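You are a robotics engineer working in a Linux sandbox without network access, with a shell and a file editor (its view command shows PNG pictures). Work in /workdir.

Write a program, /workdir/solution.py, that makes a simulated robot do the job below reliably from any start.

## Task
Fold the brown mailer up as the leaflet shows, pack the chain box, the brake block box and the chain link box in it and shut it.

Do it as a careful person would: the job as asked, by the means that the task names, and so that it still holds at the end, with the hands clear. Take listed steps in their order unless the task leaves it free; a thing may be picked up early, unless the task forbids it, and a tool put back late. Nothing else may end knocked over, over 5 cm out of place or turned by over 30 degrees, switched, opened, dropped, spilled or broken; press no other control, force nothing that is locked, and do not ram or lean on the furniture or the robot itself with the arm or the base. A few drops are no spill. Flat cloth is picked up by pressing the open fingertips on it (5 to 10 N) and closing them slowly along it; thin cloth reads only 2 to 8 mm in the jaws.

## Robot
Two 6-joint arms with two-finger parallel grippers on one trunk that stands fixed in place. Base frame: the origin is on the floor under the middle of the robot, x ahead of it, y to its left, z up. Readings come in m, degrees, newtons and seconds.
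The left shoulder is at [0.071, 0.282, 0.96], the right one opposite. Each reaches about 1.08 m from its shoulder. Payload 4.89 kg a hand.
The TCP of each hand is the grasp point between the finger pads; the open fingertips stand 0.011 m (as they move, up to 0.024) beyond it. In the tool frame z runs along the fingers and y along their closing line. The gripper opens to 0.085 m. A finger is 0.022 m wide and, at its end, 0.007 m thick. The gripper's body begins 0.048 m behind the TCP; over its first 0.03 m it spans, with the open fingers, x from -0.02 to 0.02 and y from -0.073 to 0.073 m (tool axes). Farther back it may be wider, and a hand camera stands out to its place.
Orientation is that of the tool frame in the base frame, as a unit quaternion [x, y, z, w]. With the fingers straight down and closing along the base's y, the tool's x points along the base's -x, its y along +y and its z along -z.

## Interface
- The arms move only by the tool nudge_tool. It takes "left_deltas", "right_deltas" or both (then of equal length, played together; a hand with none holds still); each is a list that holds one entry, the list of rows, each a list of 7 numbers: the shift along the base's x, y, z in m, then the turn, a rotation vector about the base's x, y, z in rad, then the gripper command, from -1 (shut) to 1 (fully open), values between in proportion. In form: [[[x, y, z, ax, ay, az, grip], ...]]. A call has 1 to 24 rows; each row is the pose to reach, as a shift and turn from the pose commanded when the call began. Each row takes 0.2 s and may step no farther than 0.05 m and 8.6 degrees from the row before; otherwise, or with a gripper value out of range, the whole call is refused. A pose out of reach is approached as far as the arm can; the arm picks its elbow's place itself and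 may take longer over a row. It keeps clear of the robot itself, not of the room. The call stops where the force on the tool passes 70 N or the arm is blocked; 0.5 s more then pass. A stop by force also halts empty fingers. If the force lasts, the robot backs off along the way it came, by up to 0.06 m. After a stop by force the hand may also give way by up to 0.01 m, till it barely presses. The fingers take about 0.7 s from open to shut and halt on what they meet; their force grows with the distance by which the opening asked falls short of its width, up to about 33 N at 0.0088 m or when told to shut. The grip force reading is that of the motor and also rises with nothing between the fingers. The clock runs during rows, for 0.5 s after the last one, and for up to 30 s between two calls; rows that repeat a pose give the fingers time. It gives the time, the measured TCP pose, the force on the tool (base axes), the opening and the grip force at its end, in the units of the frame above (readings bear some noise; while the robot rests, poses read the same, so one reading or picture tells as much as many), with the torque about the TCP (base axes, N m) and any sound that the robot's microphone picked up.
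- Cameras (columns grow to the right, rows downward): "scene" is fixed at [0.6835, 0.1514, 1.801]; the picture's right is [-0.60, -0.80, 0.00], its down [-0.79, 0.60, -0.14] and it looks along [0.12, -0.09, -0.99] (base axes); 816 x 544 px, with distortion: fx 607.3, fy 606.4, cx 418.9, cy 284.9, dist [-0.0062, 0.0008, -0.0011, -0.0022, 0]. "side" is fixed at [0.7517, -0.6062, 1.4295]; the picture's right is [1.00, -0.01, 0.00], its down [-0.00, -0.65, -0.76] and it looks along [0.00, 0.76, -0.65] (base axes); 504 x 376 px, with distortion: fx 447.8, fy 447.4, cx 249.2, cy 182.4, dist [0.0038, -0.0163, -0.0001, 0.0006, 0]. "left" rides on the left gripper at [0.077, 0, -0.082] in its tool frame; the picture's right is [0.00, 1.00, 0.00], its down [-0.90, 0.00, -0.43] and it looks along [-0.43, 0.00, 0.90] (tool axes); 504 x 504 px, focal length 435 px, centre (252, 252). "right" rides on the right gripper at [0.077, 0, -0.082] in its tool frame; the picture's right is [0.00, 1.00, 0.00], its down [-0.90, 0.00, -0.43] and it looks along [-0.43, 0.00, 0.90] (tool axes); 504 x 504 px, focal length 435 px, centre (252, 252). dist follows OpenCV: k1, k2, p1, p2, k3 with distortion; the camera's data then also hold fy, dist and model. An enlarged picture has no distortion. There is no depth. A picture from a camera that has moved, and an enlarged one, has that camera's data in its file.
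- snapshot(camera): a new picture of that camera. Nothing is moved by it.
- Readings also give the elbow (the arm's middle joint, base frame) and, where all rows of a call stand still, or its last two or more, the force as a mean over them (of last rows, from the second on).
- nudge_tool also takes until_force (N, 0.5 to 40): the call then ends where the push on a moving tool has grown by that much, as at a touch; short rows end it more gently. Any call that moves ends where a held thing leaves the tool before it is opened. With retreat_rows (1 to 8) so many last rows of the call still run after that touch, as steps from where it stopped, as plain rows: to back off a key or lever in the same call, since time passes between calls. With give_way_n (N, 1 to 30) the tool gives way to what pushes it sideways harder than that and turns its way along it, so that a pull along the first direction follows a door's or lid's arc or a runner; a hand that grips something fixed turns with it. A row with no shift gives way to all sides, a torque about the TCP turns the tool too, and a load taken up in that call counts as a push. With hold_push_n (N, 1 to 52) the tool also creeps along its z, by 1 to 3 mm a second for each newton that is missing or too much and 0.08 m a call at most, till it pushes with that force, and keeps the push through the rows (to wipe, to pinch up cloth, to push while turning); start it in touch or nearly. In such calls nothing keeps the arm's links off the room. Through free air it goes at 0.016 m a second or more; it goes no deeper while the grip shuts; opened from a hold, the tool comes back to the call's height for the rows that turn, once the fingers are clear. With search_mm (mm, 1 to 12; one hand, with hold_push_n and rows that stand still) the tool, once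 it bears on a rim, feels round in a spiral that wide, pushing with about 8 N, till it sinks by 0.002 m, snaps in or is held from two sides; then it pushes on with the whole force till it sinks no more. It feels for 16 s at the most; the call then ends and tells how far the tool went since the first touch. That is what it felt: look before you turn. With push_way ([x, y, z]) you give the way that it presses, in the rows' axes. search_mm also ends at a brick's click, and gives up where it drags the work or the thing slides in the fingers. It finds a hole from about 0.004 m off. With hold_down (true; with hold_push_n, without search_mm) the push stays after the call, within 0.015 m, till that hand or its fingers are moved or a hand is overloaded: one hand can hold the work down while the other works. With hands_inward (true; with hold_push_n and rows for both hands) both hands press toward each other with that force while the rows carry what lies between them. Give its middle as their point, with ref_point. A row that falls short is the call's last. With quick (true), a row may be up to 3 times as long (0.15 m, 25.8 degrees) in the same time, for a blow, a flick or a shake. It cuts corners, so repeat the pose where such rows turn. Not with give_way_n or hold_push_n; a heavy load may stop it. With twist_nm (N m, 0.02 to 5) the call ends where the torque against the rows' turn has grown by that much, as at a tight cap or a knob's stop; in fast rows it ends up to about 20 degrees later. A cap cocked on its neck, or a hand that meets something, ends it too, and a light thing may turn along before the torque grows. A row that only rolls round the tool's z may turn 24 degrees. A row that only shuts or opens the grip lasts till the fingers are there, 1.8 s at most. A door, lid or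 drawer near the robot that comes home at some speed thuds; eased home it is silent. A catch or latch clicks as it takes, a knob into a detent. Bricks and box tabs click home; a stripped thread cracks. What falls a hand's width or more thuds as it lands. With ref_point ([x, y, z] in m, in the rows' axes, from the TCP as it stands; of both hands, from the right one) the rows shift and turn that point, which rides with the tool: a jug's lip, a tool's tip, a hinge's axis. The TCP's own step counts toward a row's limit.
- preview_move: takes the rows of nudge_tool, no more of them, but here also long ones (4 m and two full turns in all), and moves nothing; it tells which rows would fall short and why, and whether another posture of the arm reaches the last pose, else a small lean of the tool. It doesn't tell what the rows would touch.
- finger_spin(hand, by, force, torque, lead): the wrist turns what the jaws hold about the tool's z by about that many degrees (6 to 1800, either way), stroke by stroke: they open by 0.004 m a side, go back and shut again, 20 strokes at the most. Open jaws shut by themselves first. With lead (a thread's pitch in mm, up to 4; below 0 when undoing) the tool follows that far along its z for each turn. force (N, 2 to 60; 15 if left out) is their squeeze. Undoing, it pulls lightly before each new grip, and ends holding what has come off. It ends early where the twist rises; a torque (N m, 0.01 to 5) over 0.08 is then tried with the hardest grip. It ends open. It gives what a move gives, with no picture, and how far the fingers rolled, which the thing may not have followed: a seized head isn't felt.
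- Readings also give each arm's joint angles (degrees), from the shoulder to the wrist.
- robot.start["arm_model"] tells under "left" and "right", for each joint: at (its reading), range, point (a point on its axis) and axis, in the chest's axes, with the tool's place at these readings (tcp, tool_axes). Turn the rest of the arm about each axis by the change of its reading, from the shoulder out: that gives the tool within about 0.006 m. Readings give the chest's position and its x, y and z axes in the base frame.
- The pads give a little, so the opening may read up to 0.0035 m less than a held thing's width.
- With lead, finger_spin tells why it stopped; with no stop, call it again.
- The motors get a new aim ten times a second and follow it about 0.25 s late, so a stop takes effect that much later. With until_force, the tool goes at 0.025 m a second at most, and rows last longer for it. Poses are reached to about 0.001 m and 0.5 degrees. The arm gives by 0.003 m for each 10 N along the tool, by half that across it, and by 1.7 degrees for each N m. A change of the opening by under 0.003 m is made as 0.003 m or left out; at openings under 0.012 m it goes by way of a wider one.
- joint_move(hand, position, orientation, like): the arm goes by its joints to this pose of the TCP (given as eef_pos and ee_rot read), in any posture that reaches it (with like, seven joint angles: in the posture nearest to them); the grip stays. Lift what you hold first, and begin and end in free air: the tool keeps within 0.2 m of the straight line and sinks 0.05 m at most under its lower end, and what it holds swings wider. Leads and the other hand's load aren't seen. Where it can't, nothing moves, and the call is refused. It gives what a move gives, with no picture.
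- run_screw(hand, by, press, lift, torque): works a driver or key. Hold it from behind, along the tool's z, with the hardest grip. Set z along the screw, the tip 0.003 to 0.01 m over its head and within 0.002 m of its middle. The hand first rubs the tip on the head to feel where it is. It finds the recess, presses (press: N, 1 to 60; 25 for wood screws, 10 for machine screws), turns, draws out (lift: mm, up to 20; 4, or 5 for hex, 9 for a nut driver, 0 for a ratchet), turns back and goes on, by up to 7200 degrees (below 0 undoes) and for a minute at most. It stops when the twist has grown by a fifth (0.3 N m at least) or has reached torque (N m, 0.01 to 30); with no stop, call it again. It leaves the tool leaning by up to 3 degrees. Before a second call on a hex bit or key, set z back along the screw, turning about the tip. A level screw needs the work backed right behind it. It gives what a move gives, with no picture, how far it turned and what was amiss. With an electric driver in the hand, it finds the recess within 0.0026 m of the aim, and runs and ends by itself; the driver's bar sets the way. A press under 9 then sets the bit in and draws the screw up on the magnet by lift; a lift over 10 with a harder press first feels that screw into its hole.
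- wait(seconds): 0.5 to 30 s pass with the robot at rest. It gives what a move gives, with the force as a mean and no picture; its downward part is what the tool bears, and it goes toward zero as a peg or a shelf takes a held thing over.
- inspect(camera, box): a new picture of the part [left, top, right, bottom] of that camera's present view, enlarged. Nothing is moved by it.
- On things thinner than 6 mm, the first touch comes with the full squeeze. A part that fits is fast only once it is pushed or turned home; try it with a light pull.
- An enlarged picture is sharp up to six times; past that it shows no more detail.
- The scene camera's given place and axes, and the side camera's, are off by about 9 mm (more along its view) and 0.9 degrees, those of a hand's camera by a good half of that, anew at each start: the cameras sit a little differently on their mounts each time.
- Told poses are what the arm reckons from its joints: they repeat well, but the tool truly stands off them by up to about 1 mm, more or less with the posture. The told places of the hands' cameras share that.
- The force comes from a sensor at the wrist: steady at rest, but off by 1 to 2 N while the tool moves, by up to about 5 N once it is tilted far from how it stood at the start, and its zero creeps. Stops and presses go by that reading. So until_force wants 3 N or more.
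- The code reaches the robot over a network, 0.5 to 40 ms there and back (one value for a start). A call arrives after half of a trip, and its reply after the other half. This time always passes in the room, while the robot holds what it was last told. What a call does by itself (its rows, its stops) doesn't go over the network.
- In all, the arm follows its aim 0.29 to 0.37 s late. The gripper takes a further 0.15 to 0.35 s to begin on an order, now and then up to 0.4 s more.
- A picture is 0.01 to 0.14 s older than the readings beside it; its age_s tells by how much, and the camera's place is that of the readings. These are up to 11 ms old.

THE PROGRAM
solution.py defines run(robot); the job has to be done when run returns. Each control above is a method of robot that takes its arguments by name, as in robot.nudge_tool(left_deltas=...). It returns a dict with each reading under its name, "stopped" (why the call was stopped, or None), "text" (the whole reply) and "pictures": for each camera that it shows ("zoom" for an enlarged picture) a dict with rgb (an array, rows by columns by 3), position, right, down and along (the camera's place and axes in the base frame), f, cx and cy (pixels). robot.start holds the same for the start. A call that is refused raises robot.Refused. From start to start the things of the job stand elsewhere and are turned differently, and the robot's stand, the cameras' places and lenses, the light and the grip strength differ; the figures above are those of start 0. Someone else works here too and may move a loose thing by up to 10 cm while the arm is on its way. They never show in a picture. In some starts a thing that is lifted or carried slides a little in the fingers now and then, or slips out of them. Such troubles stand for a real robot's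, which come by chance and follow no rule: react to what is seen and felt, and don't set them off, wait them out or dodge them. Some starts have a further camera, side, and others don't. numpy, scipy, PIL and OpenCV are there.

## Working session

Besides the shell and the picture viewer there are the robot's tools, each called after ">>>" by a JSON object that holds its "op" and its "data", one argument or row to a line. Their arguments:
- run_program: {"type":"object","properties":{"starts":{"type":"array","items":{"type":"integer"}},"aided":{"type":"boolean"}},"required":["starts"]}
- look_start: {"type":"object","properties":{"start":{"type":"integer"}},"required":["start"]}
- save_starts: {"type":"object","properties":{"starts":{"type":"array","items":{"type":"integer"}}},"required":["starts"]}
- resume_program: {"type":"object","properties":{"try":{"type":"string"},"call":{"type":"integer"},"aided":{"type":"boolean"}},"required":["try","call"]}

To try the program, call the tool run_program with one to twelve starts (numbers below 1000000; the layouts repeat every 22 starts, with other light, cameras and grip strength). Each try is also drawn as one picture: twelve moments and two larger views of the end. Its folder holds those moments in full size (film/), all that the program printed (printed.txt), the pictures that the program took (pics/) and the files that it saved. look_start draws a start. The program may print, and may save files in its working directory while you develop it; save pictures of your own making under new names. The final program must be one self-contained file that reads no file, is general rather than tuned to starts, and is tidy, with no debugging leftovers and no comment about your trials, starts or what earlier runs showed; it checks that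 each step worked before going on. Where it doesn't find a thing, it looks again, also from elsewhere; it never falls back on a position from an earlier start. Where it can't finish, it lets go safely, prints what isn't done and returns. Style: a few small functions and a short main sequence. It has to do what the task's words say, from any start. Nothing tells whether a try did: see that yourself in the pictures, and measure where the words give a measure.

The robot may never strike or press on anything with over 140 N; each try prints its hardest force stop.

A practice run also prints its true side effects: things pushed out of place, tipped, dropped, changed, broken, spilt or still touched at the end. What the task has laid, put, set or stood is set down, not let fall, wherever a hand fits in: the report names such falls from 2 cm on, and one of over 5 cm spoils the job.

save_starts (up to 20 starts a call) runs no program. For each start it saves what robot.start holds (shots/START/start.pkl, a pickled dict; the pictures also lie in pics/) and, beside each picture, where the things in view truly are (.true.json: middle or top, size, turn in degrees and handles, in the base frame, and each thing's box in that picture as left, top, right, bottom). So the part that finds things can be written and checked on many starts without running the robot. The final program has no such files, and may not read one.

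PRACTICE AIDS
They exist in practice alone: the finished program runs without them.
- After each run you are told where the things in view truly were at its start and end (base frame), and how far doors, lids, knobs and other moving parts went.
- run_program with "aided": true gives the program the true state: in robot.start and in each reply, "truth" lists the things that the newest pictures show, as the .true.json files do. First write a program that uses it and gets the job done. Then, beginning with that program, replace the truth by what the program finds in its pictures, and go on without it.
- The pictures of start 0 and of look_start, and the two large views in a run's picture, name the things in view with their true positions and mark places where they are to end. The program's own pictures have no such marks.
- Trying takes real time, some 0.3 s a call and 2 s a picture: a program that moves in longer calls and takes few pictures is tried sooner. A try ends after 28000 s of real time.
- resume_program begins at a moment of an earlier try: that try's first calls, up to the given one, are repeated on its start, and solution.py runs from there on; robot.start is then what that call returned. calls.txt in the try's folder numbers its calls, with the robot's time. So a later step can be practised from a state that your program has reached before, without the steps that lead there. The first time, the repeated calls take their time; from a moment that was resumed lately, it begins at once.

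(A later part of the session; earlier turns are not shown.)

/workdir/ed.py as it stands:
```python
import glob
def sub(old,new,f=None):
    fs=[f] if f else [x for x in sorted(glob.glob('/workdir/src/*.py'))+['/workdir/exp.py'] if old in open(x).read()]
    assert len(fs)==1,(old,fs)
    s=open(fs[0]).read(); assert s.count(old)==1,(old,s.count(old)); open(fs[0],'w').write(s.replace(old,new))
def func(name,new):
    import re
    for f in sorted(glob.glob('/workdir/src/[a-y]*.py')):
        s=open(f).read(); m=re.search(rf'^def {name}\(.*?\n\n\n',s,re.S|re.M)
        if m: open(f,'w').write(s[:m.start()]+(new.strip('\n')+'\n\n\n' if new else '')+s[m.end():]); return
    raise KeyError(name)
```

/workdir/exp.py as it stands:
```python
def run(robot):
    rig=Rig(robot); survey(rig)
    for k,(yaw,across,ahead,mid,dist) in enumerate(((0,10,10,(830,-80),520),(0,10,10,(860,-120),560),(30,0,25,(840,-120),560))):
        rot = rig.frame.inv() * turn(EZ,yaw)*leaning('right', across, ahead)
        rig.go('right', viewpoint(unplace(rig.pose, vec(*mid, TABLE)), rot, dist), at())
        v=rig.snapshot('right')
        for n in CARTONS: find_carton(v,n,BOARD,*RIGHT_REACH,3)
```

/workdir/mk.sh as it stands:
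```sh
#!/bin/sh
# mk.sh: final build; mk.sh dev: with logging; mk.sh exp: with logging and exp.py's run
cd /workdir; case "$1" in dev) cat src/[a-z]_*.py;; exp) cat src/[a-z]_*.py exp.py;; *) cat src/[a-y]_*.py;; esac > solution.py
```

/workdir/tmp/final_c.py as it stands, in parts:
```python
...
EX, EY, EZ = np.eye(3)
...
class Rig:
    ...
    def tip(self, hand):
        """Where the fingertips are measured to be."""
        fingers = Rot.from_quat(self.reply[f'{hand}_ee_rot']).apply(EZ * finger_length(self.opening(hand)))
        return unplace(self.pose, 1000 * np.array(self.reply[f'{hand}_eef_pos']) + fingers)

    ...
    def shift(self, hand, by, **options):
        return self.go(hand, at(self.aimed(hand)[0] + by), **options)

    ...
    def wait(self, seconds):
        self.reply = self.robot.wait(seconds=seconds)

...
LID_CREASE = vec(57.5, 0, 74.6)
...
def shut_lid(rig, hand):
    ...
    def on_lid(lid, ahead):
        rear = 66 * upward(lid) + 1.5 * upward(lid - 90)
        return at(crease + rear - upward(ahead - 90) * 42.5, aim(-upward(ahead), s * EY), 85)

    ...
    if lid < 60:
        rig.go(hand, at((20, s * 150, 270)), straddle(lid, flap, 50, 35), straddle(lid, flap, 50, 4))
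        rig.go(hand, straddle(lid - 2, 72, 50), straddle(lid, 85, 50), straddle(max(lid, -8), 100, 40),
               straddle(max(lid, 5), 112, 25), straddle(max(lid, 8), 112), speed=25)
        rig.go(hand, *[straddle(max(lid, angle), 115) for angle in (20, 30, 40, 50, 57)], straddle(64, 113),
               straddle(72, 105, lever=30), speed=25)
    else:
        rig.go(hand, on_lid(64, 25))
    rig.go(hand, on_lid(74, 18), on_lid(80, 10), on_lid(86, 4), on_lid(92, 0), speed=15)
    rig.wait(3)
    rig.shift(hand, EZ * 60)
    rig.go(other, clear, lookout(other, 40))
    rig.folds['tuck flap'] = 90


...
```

View /workdir/tmp/m.jpg

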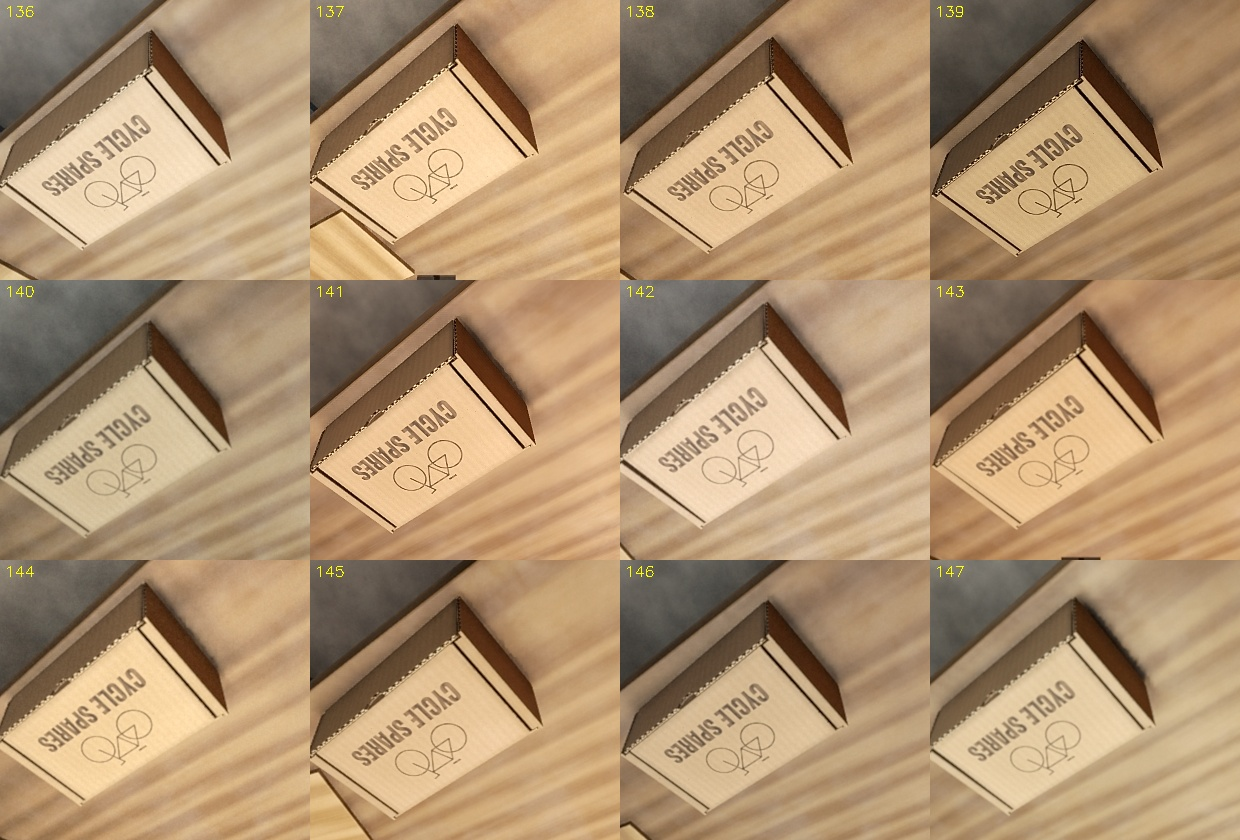

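```bash
cd /workdir && cat > t2.py <<'E'
from ed import *
sub('''on_lid(92, 0), speed=15)
    rig.wait(3)
''','''on_lid(92, 0), speed=15)
    rig.shift(hand, EZ * (LID_CREASE[2] - rig.tip(hand)[2]))  # makes up for the arm's give
    rig.wait(3)
''')
E
python3 t2.py && sh mk.sh && cp solution.py tmp/final_d.py && cp -r src tmp/src_d && diff tmp/final_c.py solution.py
```

```text
965a966
>     rig.shift(hand, EZ * (LID_CREASE[2] - rig.tip(hand)[2]))  # makes up for the arm's give
```

>>> {"op": "run_program", "data": {
  "starts": [148,149,150,151,152,153,154,155,156,157,158,159]
}}

```text
start 148: the program ran to its end; ended at 286 s after 130 calls; force stops 0; side effects: none; picture: runs/095_start148/film.png
truly, at the start (base frame, m): brown mailer middle [0.792, 0.215, 0.741], turned -79.0 degrees; chain box middle [0.753, -0.108, 0.758], turned 14.0 degrees; brown mailer inside top [0.796, 0.216, 0.743], turned -79.0 degrees; brake block box middle [0.776, -0.193, 0.758], turned 9.0 degrees; chain link box middle [0.784, -0.278, 0.757], turned 16.0 degrees; brown mailer left front ear middle [0.68, 0.311, 0.741], turned to -0.0 degrees (shut 90.0, open 0.0); brown mailer left wall top middle [0.76, 0.382, 0.741], turned to 0.0 degrees (shut 90.0, open 0.0); brown mailer left inner wall middle [0.753, 0.42, 0.741], turned to 0.0 degrees (shut 90.0, open 0.0); brown mailer left outer wall middle [0.768, 0.343, 0.741], turned to -0.0 degrees (shut 90.0, open 0.0); brown mailer front wall middle [0.7, 0.198, 0.741], turned to 0.0 degrees (shut 90.0, open 0.0); brown mailer left back ear middle [0.86, 0.345, 0.741], turned to 0.0 degrees (shut 90.0, open 0.0); order board middle [0.771, -0.194, 0.744], turned 12.0 degrees; brown mailer back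 wall middle [0.883, 0.232, 0.741], turned to -0.0 degrees (shut 90.0, open 0.0); brown mailer right front ear middle [0.723, 0.085, 0.741], turned to -0.0 degrees (shut 90.0, open 0.0); brown mailer left lid wing middle [0.952, 0.356, 0.741], turned to 0.0 degrees (shut 90.0, open 0.0)
truly, at the end (base frame, m): brown mailer middle [0.721, 0.223, 0.741], turned -87.0 degrees; chain box middle [0.753, -0.108, 0.758], turned 14.0 degrees; brown mailer inside top [0.725, 0.223, 0.743], turned -87.0 degrees; brake block box middle [0.776, -0.193, 0.758], turned 9.0 degrees; chain link box middle [0.784, -0.278, 0.757], turned 16.0 degrees; brown mailer left inner wall middle [0.713, 0.396, 0.778], turned to 88.3 degrees (shut 90.0, open 0.0); brown mailer left front ear middle [0.675, 0.31, 0.782], turned to 91.5 degrees (shut 90.0, open 0.0); brown mailer left wall top middle [0.714, 0.393, 0.742], turned to 1.3 degrees (shut 90.0, open 0.0)
truly, parts that move: brown mailer left front ear turns from 90 (shut) to 0 (open) degrees: -0 at the start, -5.7 to 166 on the way, 91.5 at the end; brown mailer left wall top turns from 90 (shut) to 0 (open) degrees: 0 at the start, 0 to 9.4 on the way, 1.3 at the end; brown mailer left inner wall turns from 90 (shut) to 0 (open) degrees: 0 at the start, 0 to 149.6 on the way, 88.3 at the end; brown mailer left outer wall turns from 90 (shut) to 0 (open) degrees: -0 at the start, -0 to 0.2 on the way, 0.1 at the end; brown mailer front wall turns from 90 (shut) to 0 (open) degrees: 0 at the start, -4.5 to 137.8 on the way, 73.5 at the end; brown mailer left back ear turns from 90 (shut) to 0 (open) degrees: 0 at the start, 0 to 163.2 on the way, 89.5 at the end; brown mailer back wall turns from 90 (shut) to 0 (open) degrees: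 -0 at the start, -1.3 to 130.1 on the way, 43.3 at the end; brown mailer right front ear turns from 90 (shut) to 0 (open) degrees: -0 at the start, -5.7 to 164.9 on the way, 91 at the end
Stopped: the right back ear does not stay folded. Not done: folding its ears in, locking its side walls, packing the three boxes, shutting the lid.

start 149: the program ran to its end; ended at 462 s after 215 calls; force stops 0; side effects: none; picture: runs/095_start149/film.png
truly, at the start (base frame, m): brown mailer middle [0.748, 0.27, 0.741], turned -97.0 degrees; chain box middle [0.705, -0.097, 0.758], turned 91.0 degrees; brown mailer inside top [0.752, 0.27, 0.743], turned -97.0 degrees; brake block box middle [0.793, -0.093, 0.758], turned 86.0 degrees; chain link box middle [0.878, -0.103, 0.757], turned 93.0 degrees; brown mailer front wall middle [0.656, 0.282, 0.741], turned to 0.0 degrees (shut 90.0, open 0.0); brown mailer left front ear middle [0.672, 0.397, 0.741], turned to -0.0 degrees (shut 90.0, open 0.0); brown mailer right front ear middle [0.643, 0.168, 0.741], turned to -0.0 degrees (shut 90.0, open 0.0); brown mailer left outer wall middle [0.765, 0.399, 0.741], turned to -0.0 degrees (shut 90.0, open 0.0); brown mailer right outer wall middle [0.732, 0.142, 0.741], turned to -0.0 degrees (shut 90.0, open 0.0); brown mailer left wall top middle [0.77, 0.439, 0.741], turned to 0.0 degrees (shut 90.0, open 0.0); brown mailer right wall top middle [0.726, 0.102, 0.741], turned to 0.0 degrees (shut 90.0, open 0.0); order board middle [0.793, -0.098, 0.744], turned 89.0 degrees; brown mailer back wall middle [0.841, 0.258, 0.741], turned to -0.0 degrees (shut 90.0, open 0.0); brown mailer right inner wall middle [0.721, 0.063, 0.741], turned to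 0.0 degrees (shut 90.0, open 0.0); brown mailer left inner wall middle [0.775, 0.478, 0.741], turned to 0.0 degrees (shut 90.0, open 0.0)
truly, at the end (base frame, m): brown mailer middle [0.675, 0.201, 0.741], turned -92.0 degrees; chain box middle [0.705, -0.097, 0.758], turned 91.0 degrees; brown mailer inside top [0.679, 0.201, 0.743], turned -92.0 degrees; brake block box middle [0.793, -0.093, 0.758], turned 86.0 degrees; chain link box middle [0.878, -0.103, 0.757], turned 93.0 degrees; brown mailer left wall top middle [0.677, 0.292, 0.814], turned to 93.5 degrees (shut 90.0, open 0.0); brown mailer left lid wing middle [0.748, 0.308, 0.867], turned to 4.7 degrees (shut 90.0, open 0.0); brown mailer left front ear middle [0.646, 0.292, 0.777], turned to 89.5 degrees (shut 90.0, open 0.0); brown mailer left outer wall middle [0.677, 0.295, 0.778], turned to 89.6 degrees (shut 90.0, open 0.0); brown mailer left inner wall middle [0.677, 0.288, 0.778], turned to 85.9 degrees (shut 90.0, open 0.0)
truly, parts that move: brown mailer front wall turns from 90 (shut) to 0 (open) degrees: 0 at the start, -4.1 to 137 on the way, 90.1 at the end; brown mailer left front ear turns from 90 (shut) to 0 (open) degrees: -0 at the start, -4.3 to 164.3 on the way, 89.5 at the end; brown mailer right front ear turns from 90 (shut) to 0 (open) degrees: -0 at the start, -4.3 to 164.9 on the way, 89.5 at the end; brown mailer left outer wall turns from 90 (shut) to 0 (open) degrees: -0 at the start, -0 to 90.4 on the way, 89.6 at the end; brown mailer right outer wall turns from 90 (shut) to 0 (open) degrees: -0 at the start, -0 to 90.4 on the way, 89.6 at the end; brown mailer left wall top turns from 90 (shut) to 0 (open) degrees: 0 at the start, -0.3 to 94.8 on the way, 93.5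 at the end; brown mailer right wall top turns from 90 (shut) to 0 (open) degrees: 0 at the start, -0.3 to 93.6 on the way, 91.4 at the end; brown mailer back wall turns from 90 (shut) to 0 (open) degrees: -0 at the start, -1 to 130 on the way, 89.4 at the end
Stopped: the left wall is not between the fingers. Not done: packing the three boxes, shutting the lid.

start 150: the program ran to its end; ended at 697 s after 311 calls; force stops 0; side effects: none; picture: runs/095_start150/film.png
truly, at the start (base frame, m): brown mailer middle [0.738, 0.224, 0.741], turned -100.0 degrees; chain box middle [0.912, -0.013, 0.758], turned 4.0 degrees; brown mailer inside top [0.742, 0.224, 0.743], turned -100.0 degrees; brake block box middle [0.921, -0.101, 0.758], turned -1.0 degrees; chain link box middle [0.916, -0.186, 0.757], turned 6.0 degrees; brown mailer left front ear middle [0.668, 0.354, 0.741], turned to -0.0 degrees (shut 90.0, open 0.0); brown mailer left wall top middle [0.768, 0.392, 0.741], turned to 0.0 degrees (shut 90.0, open 0.0); brown mailer left outer wall middle [0.761, 0.352, 0.741], turned to -0.0 degrees (shut 90.0, open 0.0); brown mailer left inner wall middle [0.775, 0.43, 0.741], turned to 0.0 degrees (shut 90.0, open 0.0); brown mailer front wall middle [0.647, 0.24, 0.741], turned to 0.0 degrees (shut 90.0, open 0.0); brown mailer left back ear middle [0.849, 0.322, 0.741], turned to 0.0 degrees (shut 90.0, open 0.0); brown mailer right inner wall middle [0.702, 0.018, 0.741], turned to 0.0 degrees (shut 90.0, open 0.0); brown mailer back wall middle [0.83, 0.208, 0.741], turned to -0.0 degrees (shut 90.0, open 0.0); brown mailer right wall top middle [0.709, 0.057, 0.741], turned to 0.0 degrees (shut 90.0, open 0.0); brown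 mailer right front ear middle [0.628, 0.127, 0.741], turned to -0.0 degrees (shut 90.0, open 0.0); brown mailer left lid wing middle [0.938, 0.3, 0.741], turned to 0.0 degrees (shut 90.0, open 0.0)
truly, at the end (base frame, m): brown mailer middle [0.672, 0.209, 0.741], turned -89.0 degrees; chain box middle [0.671, 0.2, 0.752], turned 92.0 degrees; brown mailer inside top [0.676, 0.209, 0.743], turned -89.0 degrees; brake block box middle [0.674, 0.198, 0.77], turned 2.0 degrees; chain link box middle [0.675, 0.199, 0.787], turned 2.0 degrees; brown mailer left wall top middle [0.669, 0.299, 0.814], turned to 91.7 degrees (shut 90.0, open 0.0); brown mailer left front ear middle [0.638, 0.298, 0.777], turned to 89.5 degrees (shut 90.0, open 0.0); brown mailer left outer wall middle [0.669, 0.302, 0.778], turned to 89.6 degrees (shut 90.0, open 0.0); brown mailer left lid wing middle [0.671, 0.288, 0.786], turned to 95.2 degrees (shut 90.0, open 0.0); brown mailer left inner wall middle [0.669, 0.295, 0.778], turned to 87.7 degrees (shut 90.0, open 0.0); brown mailer left back ear middle [0.7, 0.299, 0.776], turned to 89.5 degrees (shut 90.0, open 0.0)
truly, parts that move: brown mailer left front ear turns from 90 (shut) to 0 (open) degrees: -0 at the start, -5.1 to 165.3 on the way, 89.5 at the end; brown mailer left wall top turns from 90 (shut) to 0 (open) degrees: 0 at the start, -0.2 to 94.5 on the way, 91.7 at the end; brown mailer left outer wall turns from 90 (shut) to 0 (open) degrees: -0 at the start, -0 to 90.4 on the way, 89.6 at the end; brown mailer left inner wall turns from 90 (shut) to 0 (open) degrees: 0 at the start, 0 to 149.4 on the way, 87.7 at the end; brown mailer front wall turns from 90 (shut) to 0 (open) degrees: 0 at the start, -4.5 to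 137.5 on the way, 89.4 at the end; brown mailer left back ear turns from 90 (shut) to 0 (open) degrees: 0 at the start, 0 to 162.5 on the way, 89.5 at the end; brown mailer right inner wall turns from 90 (shut) to 0 (open) degrees: 0 at the start, 0 to 149.9 on the way, 90.1 at the end; brown mailer back wall turns from 90 (shut) to 0 (open) degrees: -0 at the start, -1.4 to 130.2 on the way, 91 at the end
The mailer is folded, packed and shut.

start 151: the program ran to its end; ended at 732 s after 328 calls; force stops 0; side effects: none; picture: runs/095_start151/film.png
truly, at the start (base frame, m): brown mailer middle [0.722, 0.28, 0.741], turned -75.0 degrees; chain box middle [0.785, -0.078, 0.758], turned 100.0 degrees; brown mailer inside top [0.726, 0.281, 0.743], turned -75.0 degrees; brake block box middle [0.871, -0.062, 0.758], turned 95.0 degrees; chain link box middle [0.957, -0.059, 0.757], turned 102.0 degrees; brown mailer left wall top middle [0.678, 0.444, 0.741], turned to 0.0 degrees (shut 90.0, open 0.0); brown mailer left outer wall middle [0.688, 0.405, 0.741], turned to -0.0 degrees (shut 90.0, open 0.0); brown mailer left front ear middle [0.604, 0.367, 0.741], turned to -0.0 degrees (shut 90.0, open 0.0); brown mailer left inner wall middle [0.668, 0.482, 0.741], turned to 0.0 degrees (shut 90.0, open 0.0); brown mailer left back ear middle [0.781, 0.414, 0.741], turned to 0.0 degrees (shut 90.0, open 0.0); brown mailer front wall middle [0.632, 0.256, 0.741], turned to 0.0 degrees (shut 90.0, open 0.0); brown mailer back wall middle [0.812, 0.304, 0.741], turned to -0.0 degrees (shut 90.0, open 0.0); brown mailer left lid wing middle [0.872, 0.432, 0.741], turned to 0.0 degrees (shut 90.0, open 0.0); brown mailer right front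 ear middle [0.663, 0.145, 0.741], turned to -0.0 degrees (shut 90.0, open 0.0); brown mailer lid middle [0.9, 0.327, 0.741], turned to -0.0 degrees (shut 90.0, open 0.0); brown mailer right outer wall middle [0.755, 0.154, 0.741], turned to -0.0 degrees (shut 90.0, open 0.0)
truly, at the end (base frame, m): brown mailer middle [0.672, 0.207, 0.741], turned -88.0 degrees; chain box middle [0.672, 0.2, 0.752], turned 93.0 degrees; brown mailer inside top [0.676, 0.208, 0.743], turned -88.0 degrees; brake block box middle [0.674, 0.198, 0.77], turned 3.0 degrees; chain link box middle [0.674, 0.198, 0.787], turned 3.0 degrees; brown mailer left wall top middle [0.669, 0.297, 0.814], turned to 91.9 degrees (shut 90.0, open 0.0); brown mailer left front ear middle [0.637, 0.296, 0.777], turned to 89.5 degrees (shut 90.0, open 0.0); brown mailer left outer wall middle [0.669, 0.301, 0.778], turned to 89.6 degrees (shut 90.0, open 0.0); brown mailer left lid wing middle [0.67, 0.287, 0.787], turned to 95.2 degrees (shut 90.0, open 0.0); brown mailer left inner wall middle [0.669, 0.294, 0.778], turned to 87.6 degrees (shut 90.0, open 0.0); brown mailer left back ear middle [0.699, 0.299, 0.776], turned to 89.5 degrees (shut 90.0, open 0.0)
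truly, parts that move: brown mailer left wall top turns from 90 (shut) to 0 (open) degrees: 0 at the start, -0.3 to 94.4 on the way, 91.9 at the end; brown mailer left outer wall turns from 90 (shut) to 0 (open) degrees: -0 at the start, -0 to 90.4 on the way, 89.6 at the end; brown mailer left front ear turns from 90 (shut) to 0 (open) degrees: -0 at the start, -5.9 to 166 on the way, 89.5 at the end; brown mailer left inner wall turns from 90 (shut) to 0 (open) degrees: 0 at the start, 0 to 150.3 on the way, 87.6 at the end; brown mailer left back ear turns from 90 (shut) to 0 (open) degrees: 0 at the start, 0 to 164 on the way, 89.5 at the end; brown mailer front wall turns from 90 (shut) to 0 (open) degrees: 0 at the start, -4.5 to 137.9 on the way, 89.3 at the end; brown mailer back wall turns from 90 (shut) to 0 (open) degrees: -0 at the start, -1.5 to 130.5 on the way, 91 at the end; brown mailer left lid wing turns from 90 (shut) to 0 (open) degrees: 0 at the start, -0.2 to 172 on the way, 95.2 at the end
Looking again: the brake block box has moved.
The mailer is folded, packed and shut.

start 152: the program ran to its end; ended at 742 s after 337 calls; force stops 0; side effects: none; picture: runs/095_start152/film.png
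truly, at the start (base frame, m): brown mailer middle [0.756, 0.227, 0.741], turned -110.0 degrees; chain box middle [0.932, -0.122, 0.758], turned -98.0 degrees; brown mailer inside top [0.76, 0.226, 0.743], turned -110.0 degrees; brake block box middle [0.844, -0.113, 0.758], turned -103.0 degrees; chain link box middle [0.762, -0.09, 0.757], turned -96.0 degrees; brown mailer front wall middle [0.669, 0.259, 0.741], turned to -0.0 degrees (shut 90.0, open 0.0); brown mailer left front ear middle [0.71, 0.367, 0.741], turned to -0.0 degrees (shut 90.0, open 0.0); order board middle [0.845, -0.108, 0.744], turned -100.0 degrees; brown mailer right front ear middle [0.63, 0.151, 0.741], turned to -0.0 degrees (shut 90.0, open 0.0); brown mailer left outer wall middle [0.801, 0.349, 0.741], turned to -0.0 degrees (shut 90.0, open 0.0); brown mailer right inner wall middle [0.683, 0.031, 0.741], turned to 0.0 degrees (shut 90.0, open 0.0); brown mailer right outer wall middle [0.711, 0.105, 0.741], turned to -0.0 degrees (shut 90.0, open 0.0); brown mailer left wall top middle [0.815, 0.386, 0.741], turned to 0.0 degrees (shut 90.0, open 0.0); brown mailer back wall middle [0.843, 0.195, 0.741], turned to -0.0 degrees (shut 90.0, open 0.0); brown mailer left inner wall middle [0.829, 0.423, 0.741], turned to 0.0 degrees (shut 90.0, open 0.0); brown mailer right wall top middle [0.697, 0.068, 0.741], turned to 0.0 degrees (shut 90.0, open 0.0)
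truly, at the end (base frame, m): brown mailer middle [0.722, 0.152, 0.741], turned -89.0 degrees; chain box middle [0.72, 0.146, 0.752], turned -89.0 degrees; brown mailer inside top [0.726, 0.152, 0.743], turned -89.0 degrees; brake block box middle [0.722, 0.142, 0.77], turned -179.0 degrees; chain link box middle [0.723, 0.142, 0.787], turned -179.0 degrees
truly, parts that move: brown mailer front wall turns from 90 (shut) to 0 (open) degrees: -0 at the start, -4.3 to 137.2 on the way, 89.7 at the end; brown mailer left front ear turns from 90 (shut) to 0 (open) degrees: -0 at the start, -4.6 to 163.4 on the way, 89.5 at the end; brown mailer right front ear turns from 90 (shut) to 0 (open) degrees: -0 at the start, -4.6 to 164.2 on the way, 89.5 at the end; brown mailer left outer wall turns from 90 (shut) to 0 (open) degrees: -0 at the start, -0 to 90.4 on the way, 89.6 at the end; brown mailer right inner wall turns from 90 (shut) to 0 (open) degrees: 0 at the start, 0 to 148.9 on the way, 89.6 at the end; brown mailer right outer wall turns from 90 (shut) to 0 (open) degrees: -0 at the start, -0 to 90.4 on the way, 89.6 at the end; brown mailer left wall top turns from 90 (shut) to 0 (open) degrees: 0 at the start, -0.2 to 95 on the way, 91.8 at the end; brown mailer back wall turns from 90 (shut) to 0 (open) degrees: -0 at the start, -1.2 to 130.1 on the way, 90.7 at the end
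Looking again: the carton is not in the fingers.
The mailer is folded, packed and shut.

start 153: the program ran to its end; ended at 693 s after 311 calls; force stops 0; side effects: none; picture: runs/095_start153/film.png
truly, at the start (base frame, m): brown mailer middle [0.733, 0.255, 0.741], turned -79.0 degrees; chain box middle [0.702, -0.131, 0.758], turned 55.0 degrees; brown mailer inside top [0.737, 0.256, 0.743], turned -79.0 degrees; brake block box middle [0.775, -0.181, 0.758], turned 50.0 degrees; chain link box middle [0.837, -0.239, 0.757], turned 57.0 degrees; brown mailer front wall middle [0.642, 0.237, 0.741], turned to 0.0 degrees (shut 90.0, open 0.0); brown mailer left front ear middle [0.62, 0.35, 0.741], turned to -0.0 degrees (shut 90.0, open 0.0); brown mailer right front ear middle [0.666, 0.124, 0.741], turned to -0.0 degrees (shut 90.0, open 0.0); order board middle [0.772, -0.185, 0.744], turned 53.0 degrees; brown mailer left outer wall middle [0.707, 0.383, 0.741], turned to -0.0 degrees (shut 90.0, open 0.0); brown mailer left wall top middle [0.699, 0.422, 0.741], turned to 0.0 degrees (shut 90.0, open 0.0); brown mailer right outer wall middle [0.759, 0.128, 0.741], turned to -0.0 degrees (shut 90.0, open 0.0); brown mailer left inner wall middle [0.692, 0.46, 0.741], turned to 0.0 degrees (shut 90.0, open 0.0); brown mailer right wall top middle [0.767, 0.089, 0.741], turned to 0.0 degrees (shut 90.0, open 0.0); brown mailer back wall middle [0.824, 0.274, 0.741], turned to -0.0 degrees (shut 90.0, open 0.0); brown mailer left back ear middle [0.8, 0.386, 0.741], turned to 0.0 degrees (shut 90.0, open 0.0)
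truly, at the end (base frame, m): brown mailer middle [0.674, 0.202, 0.741], turned -88.0 degrees; chain box middle [0.672, 0.195, 0.752], turned 92.0 degrees; brown mailer inside top [0.678, 0.202, 0.743], turned -88.0 degrees; brake block box middle [0.677, 0.192, 0.77], turned 2.0 degrees; chain link box middle [0.676, 0.192, 0.787], turned 2.0 degrees; brown mailer left wall top middle [0.671, 0.292, 0.814], turned to 92.2 degrees (shut 90.0, open 0.0); brown mailer left front ear middle [0.64, 0.291, 0.777], turned to 89.5 degrees (shut 90.0, open 0.0); brown mailer left outer wall middle [0.671, 0.295, 0.778], turned to 89.6 degrees (shut 90.0, open 0.0); brown mailer left lid wing middle [0.673, 0.282, 0.786], turned to 94.2 degrees (shut 90.0, open 0.0); brown mailer left inner wall middle [0.671, 0.288, 0.778], turned to 87.2 degrees (shut 90.0, open 0.0); brown mailer left back ear middle [0.702, 0.293, 0.776], turned to 89.5 degrees (shut 90.0, open 0.0)
truly, parts that move: brown mailer front wall turns from 90 (shut) to 0 (open) degrees: 0 at the start, -4.4 to 136.5 on the way, 89.6 at the end; brown mailer left front ear turns from 90 (shut) to 0 (open) degrees: -0 at the start, -3.5 to 165.2 on the way, 89.5 at the end; brown mailer right front ear turns from 90 (shut) to 0 (open) degrees: -0 at the start, -3.5 to 165.6 on the way, 89.5 at the end; brown mailer left outer wall turns from 90 (shut) to 0 (open) degrees: -0 at the start, -0 to 90.4 on the way, 89.6 at the end; brown mailer left wall top turns from 90 (shut) to 0 (open) degrees: 0 at the start, -0.2 to 94.9 on the way, 92.2 at the end; brown mailer right outer wall turns from 90 (shut) to 0 (open) degrees: -0 at the start, -0 to 90.4 on the way, 89.6 at the end; brown mailer left inner wall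 turns from 90 (shut) to 0 (open) degrees: 0 at the start, 0 to 150.6 on the way, 87.2 at the end; brown mailer right wall top turns from 90 (shut) to 0 (open) degrees: 0 at the start, -0.3 to 93.4 on the way, 89.1 at the end
The mailer is folded, packed and shut.

start 154: the program ran to its end; ended at 712 s after 313 calls; force stops 0; side effects: none; picture: runs/095_start154/film.png
truly, at the start (base frame, m): brown mailer middle [0.781, 0.225, 0.741], turned -74.0 degrees; chain box middle [0.736, -0.157, 0.758], turned 105.0 degrees; brown mailer inside top [0.785, 0.226, 0.743], turned -74.0 degrees; brake block box middle [0.82, -0.133, 0.758], turned 100.0 degrees; chain link box middle [0.905, -0.123, 0.757], turned 107.0 degrees; brown mailer left front ear middle [0.662, 0.311, 0.741], turned to -0.0 degrees (shut 90.0, open 0.0); brown mailer left outer wall middle [0.745, 0.35, 0.741], turned to -0.0 degrees (shut 90.0, open 0.0); brown mailer left wall top middle [0.734, 0.389, 0.741], turned to 0.0 degrees (shut 90.0, open 0.0); brown mailer left inner wall middle [0.724, 0.426, 0.741], turned to 0.0 degrees (shut 90.0, open 0.0); brown mailer front wall middle [0.692, 0.2, 0.741], turned to 0.0 degrees (shut 90.0, open 0.0); brown mailer left back ear middle [0.838, 0.361, 0.741], turned to 0.0 degrees (shut 90.0, open 0.0); brown mailer back wall middle [0.871, 0.251, 0.741], turned to -0.0 degrees (shut 90.0, open 0.0); order board middle [0.821, -0.138, 0.744], turned 103.0 degrees; brown mailer left lid wing middle [0.928, 0.381, 0.741], turned to 0.0 degrees (shut 90.0, open 0.0); brown mailer right front ear middle [0.725, 0.089, 0.741], turned to -0.0 degrees (shut 90.0, open 0.0); brown mailer right outer wall middle [0.817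, 0.1, 0.741], turned to -0.0 degrees (shut 90.0, open 0.0)
truly, at the end (base frame, m): brown mailer middle [0.669, 0.204, 0.741], turned -90.0 degrees; chain box middle [0.667, 0.194, 0.752], turned 90.0 degrees; brake block box middle [0.671, 0.194, 0.77], turned 0.0 degrees; chain link box middle [0.67, 0.194, 0.787], turned -1.0 degrees; brown mailer left wall top middle [0.669, 0.294, 0.814], turned to 91.3 degrees (shut 90.0, open 0.0); brown mailer left front ear middle [0.637, 0.294, 0.777], turned to 89.5 degrees (shut 90.0, open 0.0); brown mailer left outer wall middle [0.669, 0.297, 0.778], turned to 89.6 degrees (shut 90.0, open 0.0); brown mailer left lid wing middle [0.67, 0.284, 0.787], turned to 93.5 degrees (shut 90.0, open 0.0); brown mailer left inner wall middle [0.669, 0.29, 0.778], turned to 88.2 degrees (shut 90.0, open 0.0); brown mailer left back ear middle [0.7, 0.294, 0.776], turned to 89.5 degrees (shut 90.0, open 0.0)
truly, parts that move: brown mailer left front ear turns from 90 (shut) to 0 (open) degrees: -0 at the start, -5.7 to 165.4 on the way, 89.5 at the end; brown mailer left outer wall turns from 90 (shut) to 0 (open) degrees: -0 at the start, -0 to 90.5 on the way, 89.6 at the end; brown mailer left wall top turns from 90 (shut) to 0 (open) degrees: 0 at the start, -0.3 to 94.3 on the way, 91.3 at the end; brown mailer left inner wall turns from 90 (shut) to 0 (open) degrees: 0 at the start, 0 to 150.3 on the way, 88.2 at the end; brown mailer front wall turns from 90 (shut) to 0 (open) degrees: 0 at the start, -4.2 to 137.8 on the way, 89.3 at the end; brown mailer left back ear turns from 90 (shut) to 0 (open) degrees: 0 at the start, 0 to 163.8 on the way, 89.5 at the end; brown mailer back wall turns from 90 (shut) to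 0 (open) degrees: -0 at the start, -0.9 to 130.9 on the way, 91 at the end; brown mailer left lid wing turns from 90 (shut) to 0 (open) degrees: 0 at the start, 0 to 171.4 on the way, 93.5 at the end
The mailer is folded, packed and shut.

start 155: the program ran to its end; ended at 690 s after 311 calls; force stops 0; side effects: none; picture: runs/095_start155/film.png
truly, at the start (base frame, m): brown mailer middle [0.771, 0.308, 0.741], turned -102.0 degrees; chain box middle [0.929, -0.073, 0.758], turned -86.0 degrees; brown mailer inside top [0.775, 0.307, 0.743], turned -102.0 degrees; brake block box middle [0.841, -0.081, 0.758], turned -91.0 degrees; chain link box middle [0.756, -0.076, 0.757], turned -84.0 degrees; brown mailer front wall middle [0.68, 0.327, 0.741], turned to -0.0 degrees (shut 90.0, open 0.0); brown mailer left front ear middle [0.705, 0.44, 0.741], turned to -0.0 degrees (shut 90.0, open 0.0); brown mailer right front ear middle [0.658, 0.214, 0.741], turned to -0.0 degrees (shut 90.0, open 0.0); brown mailer left outer wall middle [0.798, 0.435, 0.741], turned to -0.0 degrees (shut 90.0, open 0.0); brown mailer left wall top middle [0.806, 0.474, 0.741], turned to 0.0 degrees (shut 90.0, open 0.0); brown mailer right outer wall middle [0.744, 0.181, 0.741], turned to -0.0 degrees (shut 90.0, open 0.0); brown mailer left inner wall middle [0.814, 0.512, 0.741], turned to 0.0 degrees (shut 90.0, open 0.0); brown mailer right wall top middle [0.736, 0.142, 0.741], turned to 0.0 degrees (shut 90.0, open 0.0); order board middle [0.841, -0.076, 0.744], turned -88.0 degrees; brown mailer right inner wall middle [0.728, 0.103, 0.741], turned to 0.0 degrees (shut 90.0, open 0.0); brown mailer back wall middle [0.862, 0.289, 0.741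], turned to -0.0 degrees (shut 90.0, open 0.0)
truly, at the end (base frame, m): brown mailer middle [0.731, 0.145, 0.741], turned -89.0 degrees; chain box middle [0.729, 0.139, 0.752], turned -88.0 degrees; brown mailer inside top [0.735, 0.145, 0.743], turned -89.0 degrees; brake block box middle [0.734, 0.135, 0.77], turned -178.0 degrees; chain link box middle [0.733, 0.135, 0.787], turned -179.0 degrees
truly, parts that move: brown mailer front wall turns from 90 (shut) to 0 (open) degrees: -0 at the start, -4.2 to 136.8 on the way, 89.3 at the end; brown mailer left front ear turns from 90 (shut) to 0 (open) degrees: -0 at the start, -4 to 164.1 on the way, 89.5 at the end; brown mailer right front ear turns from 90 (shut) to 0 (open) degrees: -0 at the start, -4 to 162.5 on the way, 89.5 at the end; brown mailer left outer wall turns from 90 (shut) to 0 (open) degrees: -0 at the start, -0 to 90.4 on the way, 89.6 at the end; brown mailer left wall top turns from 90 (shut) to 0 (open) degrees: 0 at the start, -0.3 to 94.8 on the way, 92.1 at the end; brown mailer right outer wall turns from 90 (shut) to 0 (open) degrees: -0 at the start, -0 to 90.4 on the way, 89.6 at the end; brown mailer left inner wall turns from 90 (shut) to 0 (open) degrees: 0 at the start, 0 to 148.7 on the way, 87.3 at the end; brown mailer right wall top turns from 90 (shut) to 0 (open) degrees: 0 at the start, -0.2 to 93.4 on the way, 89.7 at the end
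The mailer is folded, packed and shut.

start 156: the program ran to its end; ended at 695 s after 312 calls; force stops 0; side effects: none; picture: runs/095_start156/film.png
truly, at the start (base frame, m): brown mailer middle [0.763, 0.29, 0.741], turned -73.0 degrees; chain box middle [0.699, -0.152, 0.758], turned 83.0 degrees; brown mailer inside top [0.767, 0.291, 0.743], turned -73.0 degrees; brake block box middle [0.786, -0.162, 0.758], turned 78.0 degrees; chain link box middle [0.869, -0.184, 0.757], turned 85.0 degrees; brown mailer left front ear middle [0.642, 0.373, 0.741], turned to -0.0 degrees (shut 90.0, open 0.0); brown mailer front wall middle [0.675, 0.262, 0.741], turned to 0.0 degrees (shut 90.0, open 0.0); brown mailer left outer wall middle [0.725, 0.414, 0.741], turned to -0.0 degrees (shut 90.0, open 0.0); brown mailer right front ear middle [0.709, 0.153, 0.741], turned to -0.0 degrees (shut 90.0, open 0.0); brown mailer left wall top middle [0.714, 0.452, 0.741], turned to 0.0 degrees (shut 90.0, open 0.0); brown mailer left inner wall middle [0.702, 0.489, 0.741], turned to 0.0 degrees (shut 90.0, open 0.0); brown mailer right outer wall middle [0.801, 0.165, 0.741], turned to -0.0 degrees (shut 90.0, open 0.0); brown mailer left back ear middle [0.817, 0.426, 0.741], turned to 0.0 degrees (shut 90.0, open 0.0); brown mailer back wall middle [0.852, 0.317, 0.741], turned to -0.0 degrees (shut 90.0, open 0.0); order board middle [0.786, -0.167, 0.744], turned 81.0 degrees; brown mailer right wall top middle [0.813, 0.127, 0.741], turned to 0.0 degrees (shut 90.0, open 0.0)
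truly, at the end (base frame, m): brown mailer middle [0.673, 0.202, 0.741], turned -87.0 degrees; chain box middle [0.673, 0.192, 0.752], turned 93.0 degrees; brown mailer inside top [0.677, 0.202, 0.743], turned -87.0 degrees; brake block box middle [0.675, 0.193, 0.77], turned 4.0 degrees; chain link box middle [0.674, 0.192, 0.787], turned 3.0 degrees; brown mailer left wall top middle [0.668, 0.292, 0.814], turned to 91.6 degrees (shut 90.0, open 0.0); brown mailer left front ear middle [0.636, 0.29, 0.777], turned to 89.5 degrees (shut 90.0, open 0.0); brown mailer left outer wall middle [0.667, 0.295, 0.778], turned to 89.6 degrees (shut 90.0, open 0.0); brown mailer left lid wing middle [0.67, 0.282, 0.786], turned to 95.2 degrees (shut 90.0, open 0.0); brown mailer left inner wall middle [0.668, 0.288, 0.778], turned to 87.9 degrees (shut 90.0, open 0.0); brown mailer left back ear middle [0.698, 0.294, 0.776], turned to 89.5 degrees (shut 90.0, open 0.0)
truly, parts that move: brown mailer left front ear turns from 90 (shut) to 0 (open) degrees: -0 at the start, -5.9 to 164.8 on the way, 89.5 at the end; brown mailer front wall turns from 90 (shut) to 0 (open) degrees: 0 at the start, -4.1 to 137.9 on the way, 89.3 at the end; brown mailer left outer wall turns from 90 (shut) to 0 (open) degrees: -0 at the start, -0 to 90.4 on the way, 89.6 at the end; brown mailer right front ear turns from 90 (shut) to 0 (open) degrees: -0 at the start, -5.9 to 163.4 on the way, 89.5 at the end; brown mailer left wall top turns from 90 (shut) to 0 (open) degrees: 0 at the start, -0.2 to 94.5 on the way, 91.6 at the end; brown mailer left inner wall turns from 90 (shut) to 0 (open) degrees: 0 at the start, 0 to 150.7 on the way, 87.9 at the end; brown mailer right outer wall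 turns from 90 (shut) to 0 (open) degrees: -0 at the start, -0 to 90.4 on the way, 89.6 at the end; brown mailer left back ear turns from 90 (shut) to 0 (open) degrees: 0 at the start, 0 to 165.3 on the way, 89.5 at the end
The mailer is folded, packed and shut.

start 157: the program ran to its end; ended at 696 s after 312 calls; force stops 0; side effects: none; picture: runs/095_start157/film.png
truly, at the start (base frame, m): brown mailer middle [0.758, 0.265, 0.741], turned -106.0 degrees; chain box middle [0.761, -0.231, 0.758], turned -159.0 degrees; brown mailer inside top [0.762, 0.263, 0.743], turned -106.0 degrees; brake block box middle [0.728, -0.149, 0.758], turned -164.0 degrees; chain link box middle [0.709, -0.066, 0.757], turned -157.0 degrees; brown mailer front wall middle [0.669, 0.29, 0.741], turned to 0.0 degrees (shut 90.0, open 0.0); order board middle [0.733, -0.147, 0.744], turned -161.0 degrees; brown mailer left front ear middle [0.702, 0.401, 0.741], turned to -0.0 degrees (shut 90.0, open 0.0); brown mailer right front ear middle [0.638, 0.18, 0.741], turned to -0.0 degrees (shut 90.0, open 0.0); brown mailer left outer wall middle [0.795, 0.389, 0.741], turned to -0.0 degrees (shut 90.0, open 0.0); brown mailer right inner wall middle [0.7, 0.064, 0.741], turned to 0.0 degrees (shut 90.0, open 0.0); brown mailer right outer wall middle [0.722, 0.14, 0.741], turned to -0.0 degrees (shut 90.0, open 0.0); brown mailer left wall top middle [0.806, 0.428, 0.741], turned to 0.0 degrees (shut 90.0, open 0.0); brown mailer right wall top middle [0.711, 0.101, 0.741], turned to 0.0 degrees (shut 90.0, open 0.0)
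truly, at the end (base frame, m): brown mailer middle [0.673, 0.21, 0.741], turned -85.0 degrees; chain box middle [0.673, 0.202, 0.752], turned -86.0 degrees; brown mailer inside top [0.677, 0.21, 0.743], turned -85.0 degrees; brake block box middle [0.677, 0.199, 0.77], turned -174.0 degrees; chain link box middle [0.677, 0.201, 0.787], turned -174.0 degrees; brown mailer left wall top middle [0.664, 0.299, 0.814], turned to 91.6 degrees (shut 90.0, open 0.0); brown mailer left front ear middle [0.633, 0.296, 0.777], turned to 89.5 degrees (shut 90.0, open 0.0); brown mailer left outer wall middle [0.664, 0.303, 0.778], turned to 89.6 degrees (shut 90.0, open 0.0); brown mailer left inner wall middle [0.664, 0.296, 0.778], turned to 87.8 degrees (shut 90.0, open 0.0); brown mailer left lid wing middle [0.667, 0.289, 0.785], turned to 94.8 degrees (shut 90.0, open 0.0); brown mailer left back ear middle [0.695, 0.302, 0.776], turned to 89.5 degrees (shut 90.0, open 0.0)
truly, parts that move: brown mailer front wall turns from 90 (shut) to 0 (open) degrees: 0 at the start, -3.9 to 137.8 on the way, 89.3 at the end; brown mailer left front ear turns from 90 (shut) to 0 (open) degrees: -0 at the start, -5.6 to 163.9 on the way, 89.5 at the end; brown mailer right front ear turns from 90 (shut) to 0 (open) degrees: -0 at the start, -5.6 to 164.2 on the way, 89.5 at the end; brown mailer left outer wall turns from 90 (shut) to 0 (open) degrees: -0 at the start, -0 to 90.4 on the way, 89.6 at the end; brown mailer right inner wall turns from 90 (shut) to 0 (open) degrees: 0 at the start, 0 to 149.6 on the way, 89.5 at the end; brown mailer right outer wall turns from 90 (shut) to 0 (open) degrees: -0 at the start, -0 to 90.5 on the way, 89.6 at the end; brown mailer left wall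 top turns from 90 (shut) to 0 (open) degrees: 0 at the start, -0.3 to 95 on the way, 91.6 at the end; brown mailer right wall top turns from 90 (shut) to 0 (open) degrees: 0 at the start, -0.2 to 94 on the way, 89.9 at the end
The mailer is folded, packed and shut.

start 158: the program ran to its end; ended at 685 s after 312 calls; force stops 0; side effects: none; picture: runs/095_start158/film.png
truly, at the start (base frame, m): brown mailer middle [0.709, 0.219, 0.741], turned -94.0 degrees; chain box middle [0.902, -0.111, 0.758], turned -83.0 degrees; brown mailer inside top [0.713, 0.218, 0.743], turned -94.0 degrees; brake block box middle [0.815, -0.123, 0.758], turned -88.0 degrees; chain link box middle [0.729, -0.122, 0.757], turned -81.0 degrees; order board middle [0.814, -0.118, 0.744], turned -85.0 degrees; brown mailer front wall middle [0.617, 0.226, 0.741], turned to -0.0 degrees (shut 90.0, open 0.0); brown mailer right front ear middle [0.609, 0.111, 0.741], turned to -0.0 degrees (shut 90.0, open 0.0); brown mailer left front ear middle [0.627, 0.341, 0.741], turned to -0.0 degrees (shut 90.0, open 0.0); brown mailer right outer wall middle [0.699, 0.089, 0.741], turned to -0.0 degrees (shut 90.0, open 0.0); brown mailer right inner wall middle [0.693, 0.01, 0.741], turned to 0.0 degrees (shut 90.0, open 0.0); brown mailer right wall top middle [0.696, 0.049, 0.741], turned to 0.0 degrees (shut 90.0, open 0.0); brown mailer left outer wall middle [0.72, 0.348, 0.741], turned to -0.0 degrees (shut 90.0, open 0.0); brown mailer left wall top middle [0.723, 0.388, 0.741], turned to 0.0 degrees (shut 90.0, open 0.0); brown mailer back wall middle [0.802, 0.211, 0.741], turned to -0.0 degrees (shut 90.0, open 0.0); brown mailer right back ear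 middle [0.792, 0.097, 0.741], turned to 0.0 degrees (shut 90.0, open 0.0)
truly, at the end (base frame, m): brown mailer middle [0.668, 0.207, 0.741], turned -89.0 degrees; chain box middle [0.667, 0.201, 0.752], turned -88.0 degrees; brown mailer inside top [0.672, 0.207, 0.743], turned -89.0 degrees; brake block box middle [0.672, 0.196, 0.77], turned -179.0 degrees; chain link box middle [0.672, 0.198, 0.787], turned -179.0 degrees; brown mailer left wall top middle [0.667, 0.297, 0.814], turned to 91.9 degrees (shut 90.0, open 0.0); brown mailer left front ear middle [0.635, 0.296, 0.777], turned to 89.5 degrees (shut 90.0, open 0.0); brown mailer left outer wall middle [0.667, 0.3, 0.778], turned to 89.6 degrees (shut 90.0, open 0.0); brown mailer left lid wing middle [0.669, 0.286, 0.786], turned to 95.0 degrees (shut 90.0, open 0.0); brown mailer left inner wall middle [0.667, 0.293, 0.778], turned to 87.5 degrees (shut 90.0, open 0.0); brown mailer left back ear middle [0.698, 0.297, 0.776], turned to 89.5 degrees (shut 90.0, open 0.0)
truly, parts that move: brown mailer front wall turns from 90 (shut) to 0 (open) degrees: -0 at the start, -4 to 138.9 on the way, 89.4 at the end; brown mailer right front ear turns from 90 (shut) to 0 (open) degrees: -0 at the start, -7.9 to 164.9 on the way, 89.5 at the end; brown mailer left front ear turns from 90 (shut) to 0 (open) degrees: -0 at the start, -7.9 to 163.5 on the way, 89.5 at the end; brown mailer right outer wall turns from 90 (shut) to 0 (open) degrees: -0 at the start, -0 to 90.4 on the way, 89.6 at the end; brown mailer right inner wall turns from 90 (shut) to 0 (open) degrees: 0 at the start, 0 to 149.7 on the way, 89.6 at the end; brown mailer right wall top turns from 90 (shut) to 0 (open) degrees: 0 at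 the start, -0.1 to 94 on the way, 89.9 at the end; brown mailer left outer wall turns from 90 (shut) to 0 (open) degrees: -0 at the start, -0 to 90.4 on the way, 89.6 at the end; brown mailer left wall top turns from 90 (shut) to 0 (open) degrees: 0 at the start, -0.2 to 94.8 on the way, 91.9 at the end
The mailer is folded, packed and shut.

start 159: the program ran to its end; ended at 777 s after 354 calls; force stops 0; side effects: none; picture: runs/095_start159/film.png
truly, at the start (base frame, m): brown mailer middle [0.755, 0.317, 0.741], turned -84.0 degrees; chain box middle [0.774, 0.001, 0.758], turned -2.0 degrees; brown mailer inside top [0.758, 0.318, 0.743], turned -84.0 degrees; brake block box middle [0.773, -0.088, 0.758], turned -7.0 degrees; chain link box middle [0.758, -0.172, 0.757], turned 0.0 degrees; brown mailer left front ear middle [0.651, 0.422, 0.741], turned to -0.0 degrees (shut 90.0, open 0.0); brown mailer left outer wall middle [0.741, 0.446, 0.741], turned to -0.0 degrees (shut 90.0, open 0.0); brown mailer left wall top middle [0.737, 0.486, 0.741], turned to 0.0 degrees (shut 90.0, open 0.0); brown mailer left inner wall middle [0.732, 0.525, 0.741], turned to 0.0 degrees (shut 90.0, open 0.0); brown mailer front wall middle [0.662, 0.307, 0.741], turned to 0.0 degrees (shut 90.0, open 0.0); brown mailer left back ear middle [0.833, 0.441, 0.741], turned to 0.0 degrees (shut 90.0, open 0.0); brown mailer back wall middle [0.847, 0.327, 0.741], turned to -0.0 degrees (shut 90.0, open 0.0); brown mailer right front ear middle [0.676, 0.193, 0.741], turned to -0.0 degrees (shut 90.0, open 0.0); brown mailer left lid wing middle [0.926, 0.445, 0.741], turned to 0.0 degrees (shut 90.0, open 0.0); brown mailer right outer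 wall middle [0.768, 0.188, 0.741], turned to -0.0 degrees (shut 90.0, open 0.0); brown mailer lid middle [0.938, 0.337, 0.741], turned to -0.0 degrees (shut 90.0, open 0.0)
truly, at the end (base frame, m): brown mailer middle [0.676, 0.204, 0.741], turned -87.0 degrees; chain box middle [0.676, 0.195, 0.752], turned 94.0 degrees; brown mailer inside top [0.68, 0.204, 0.743], turned -87.0 degrees; brake block box middle [0.681, 0.194, 0.77], turned 4.0 degrees; chain link box middle [0.679, 0.194, 0.787], turned 3.0 degrees; brown mailer left wall top middle [0.671, 0.294, 0.814], turned to 91.3 degrees (shut 90.0, open 0.0); brown mailer left front ear middle [0.639, 0.292, 0.777], turned to 89.5 degrees (shut 90.0, open 0.0); brown mailer left outer wall middle [0.671, 0.297, 0.778], turned to 89.6 degrees (shut 90.0, open 0.0); brown mailer left lid wing middle [0.673, 0.284, 0.787], turned to 93.7 degrees (shut 90.0, open 0.0); brown mailer left inner wall middle [0.671, 0.29, 0.778], turned to 88.2 degrees (shut 90.0, open 0.0); brown mailer left back ear middle [0.702, 0.296, 0.776], turned to 89.5 degrees (shut 90.0, open 0.0)
truly, parts that move: brown mailer left front ear turns from 90 (shut) to 0 (open) degrees: -0 at the start, -2.6 to 164.4 on the way, 89.5 at the end; brown mailer left outer wall turns from 90 (shut) to 0 (open) degrees: -0 at the start, -0 to 90.4 on the way, 89.6 at the end; brown mailer left wall top turns from 90 (shut) to 0 (open) degrees: 0 at the start, -0.2 to 95 on the way, 91.3 at the end; brown mailer left inner wall turns from 90 (shut) to 0 (open) degrees: 0 at the start, 0 to 149.1 on the way, 88.2 at the end; brown mailer front wall turns from 90 (shut) to 0 (open) degrees: 0 at the start, -3.9 to 135.9 on the way, 89.5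 at the end; brown mailer left back ear turns from 90 (shut) to 0 (open) degrees: 0 at the start, 0 to 160.9 on the way, 89.5 at the end; brown mailer back wall turns from 90 (shut) to 0 (open) degrees: -0 at the start, -0.7 to 130.1 on the way, 90.9 at the end; brown mailer right front ear turns from 90 (shut) to 0 (open) degrees: -0 at the start, -2.6 to 164.1 on the way, 89.5 at the end
Looking again: the chain box does not lie flat.
Looking again: the chain box does not lie flat.
Looking again: the chain box does not lie flat.
The mailer is folded, packed and shut.
```

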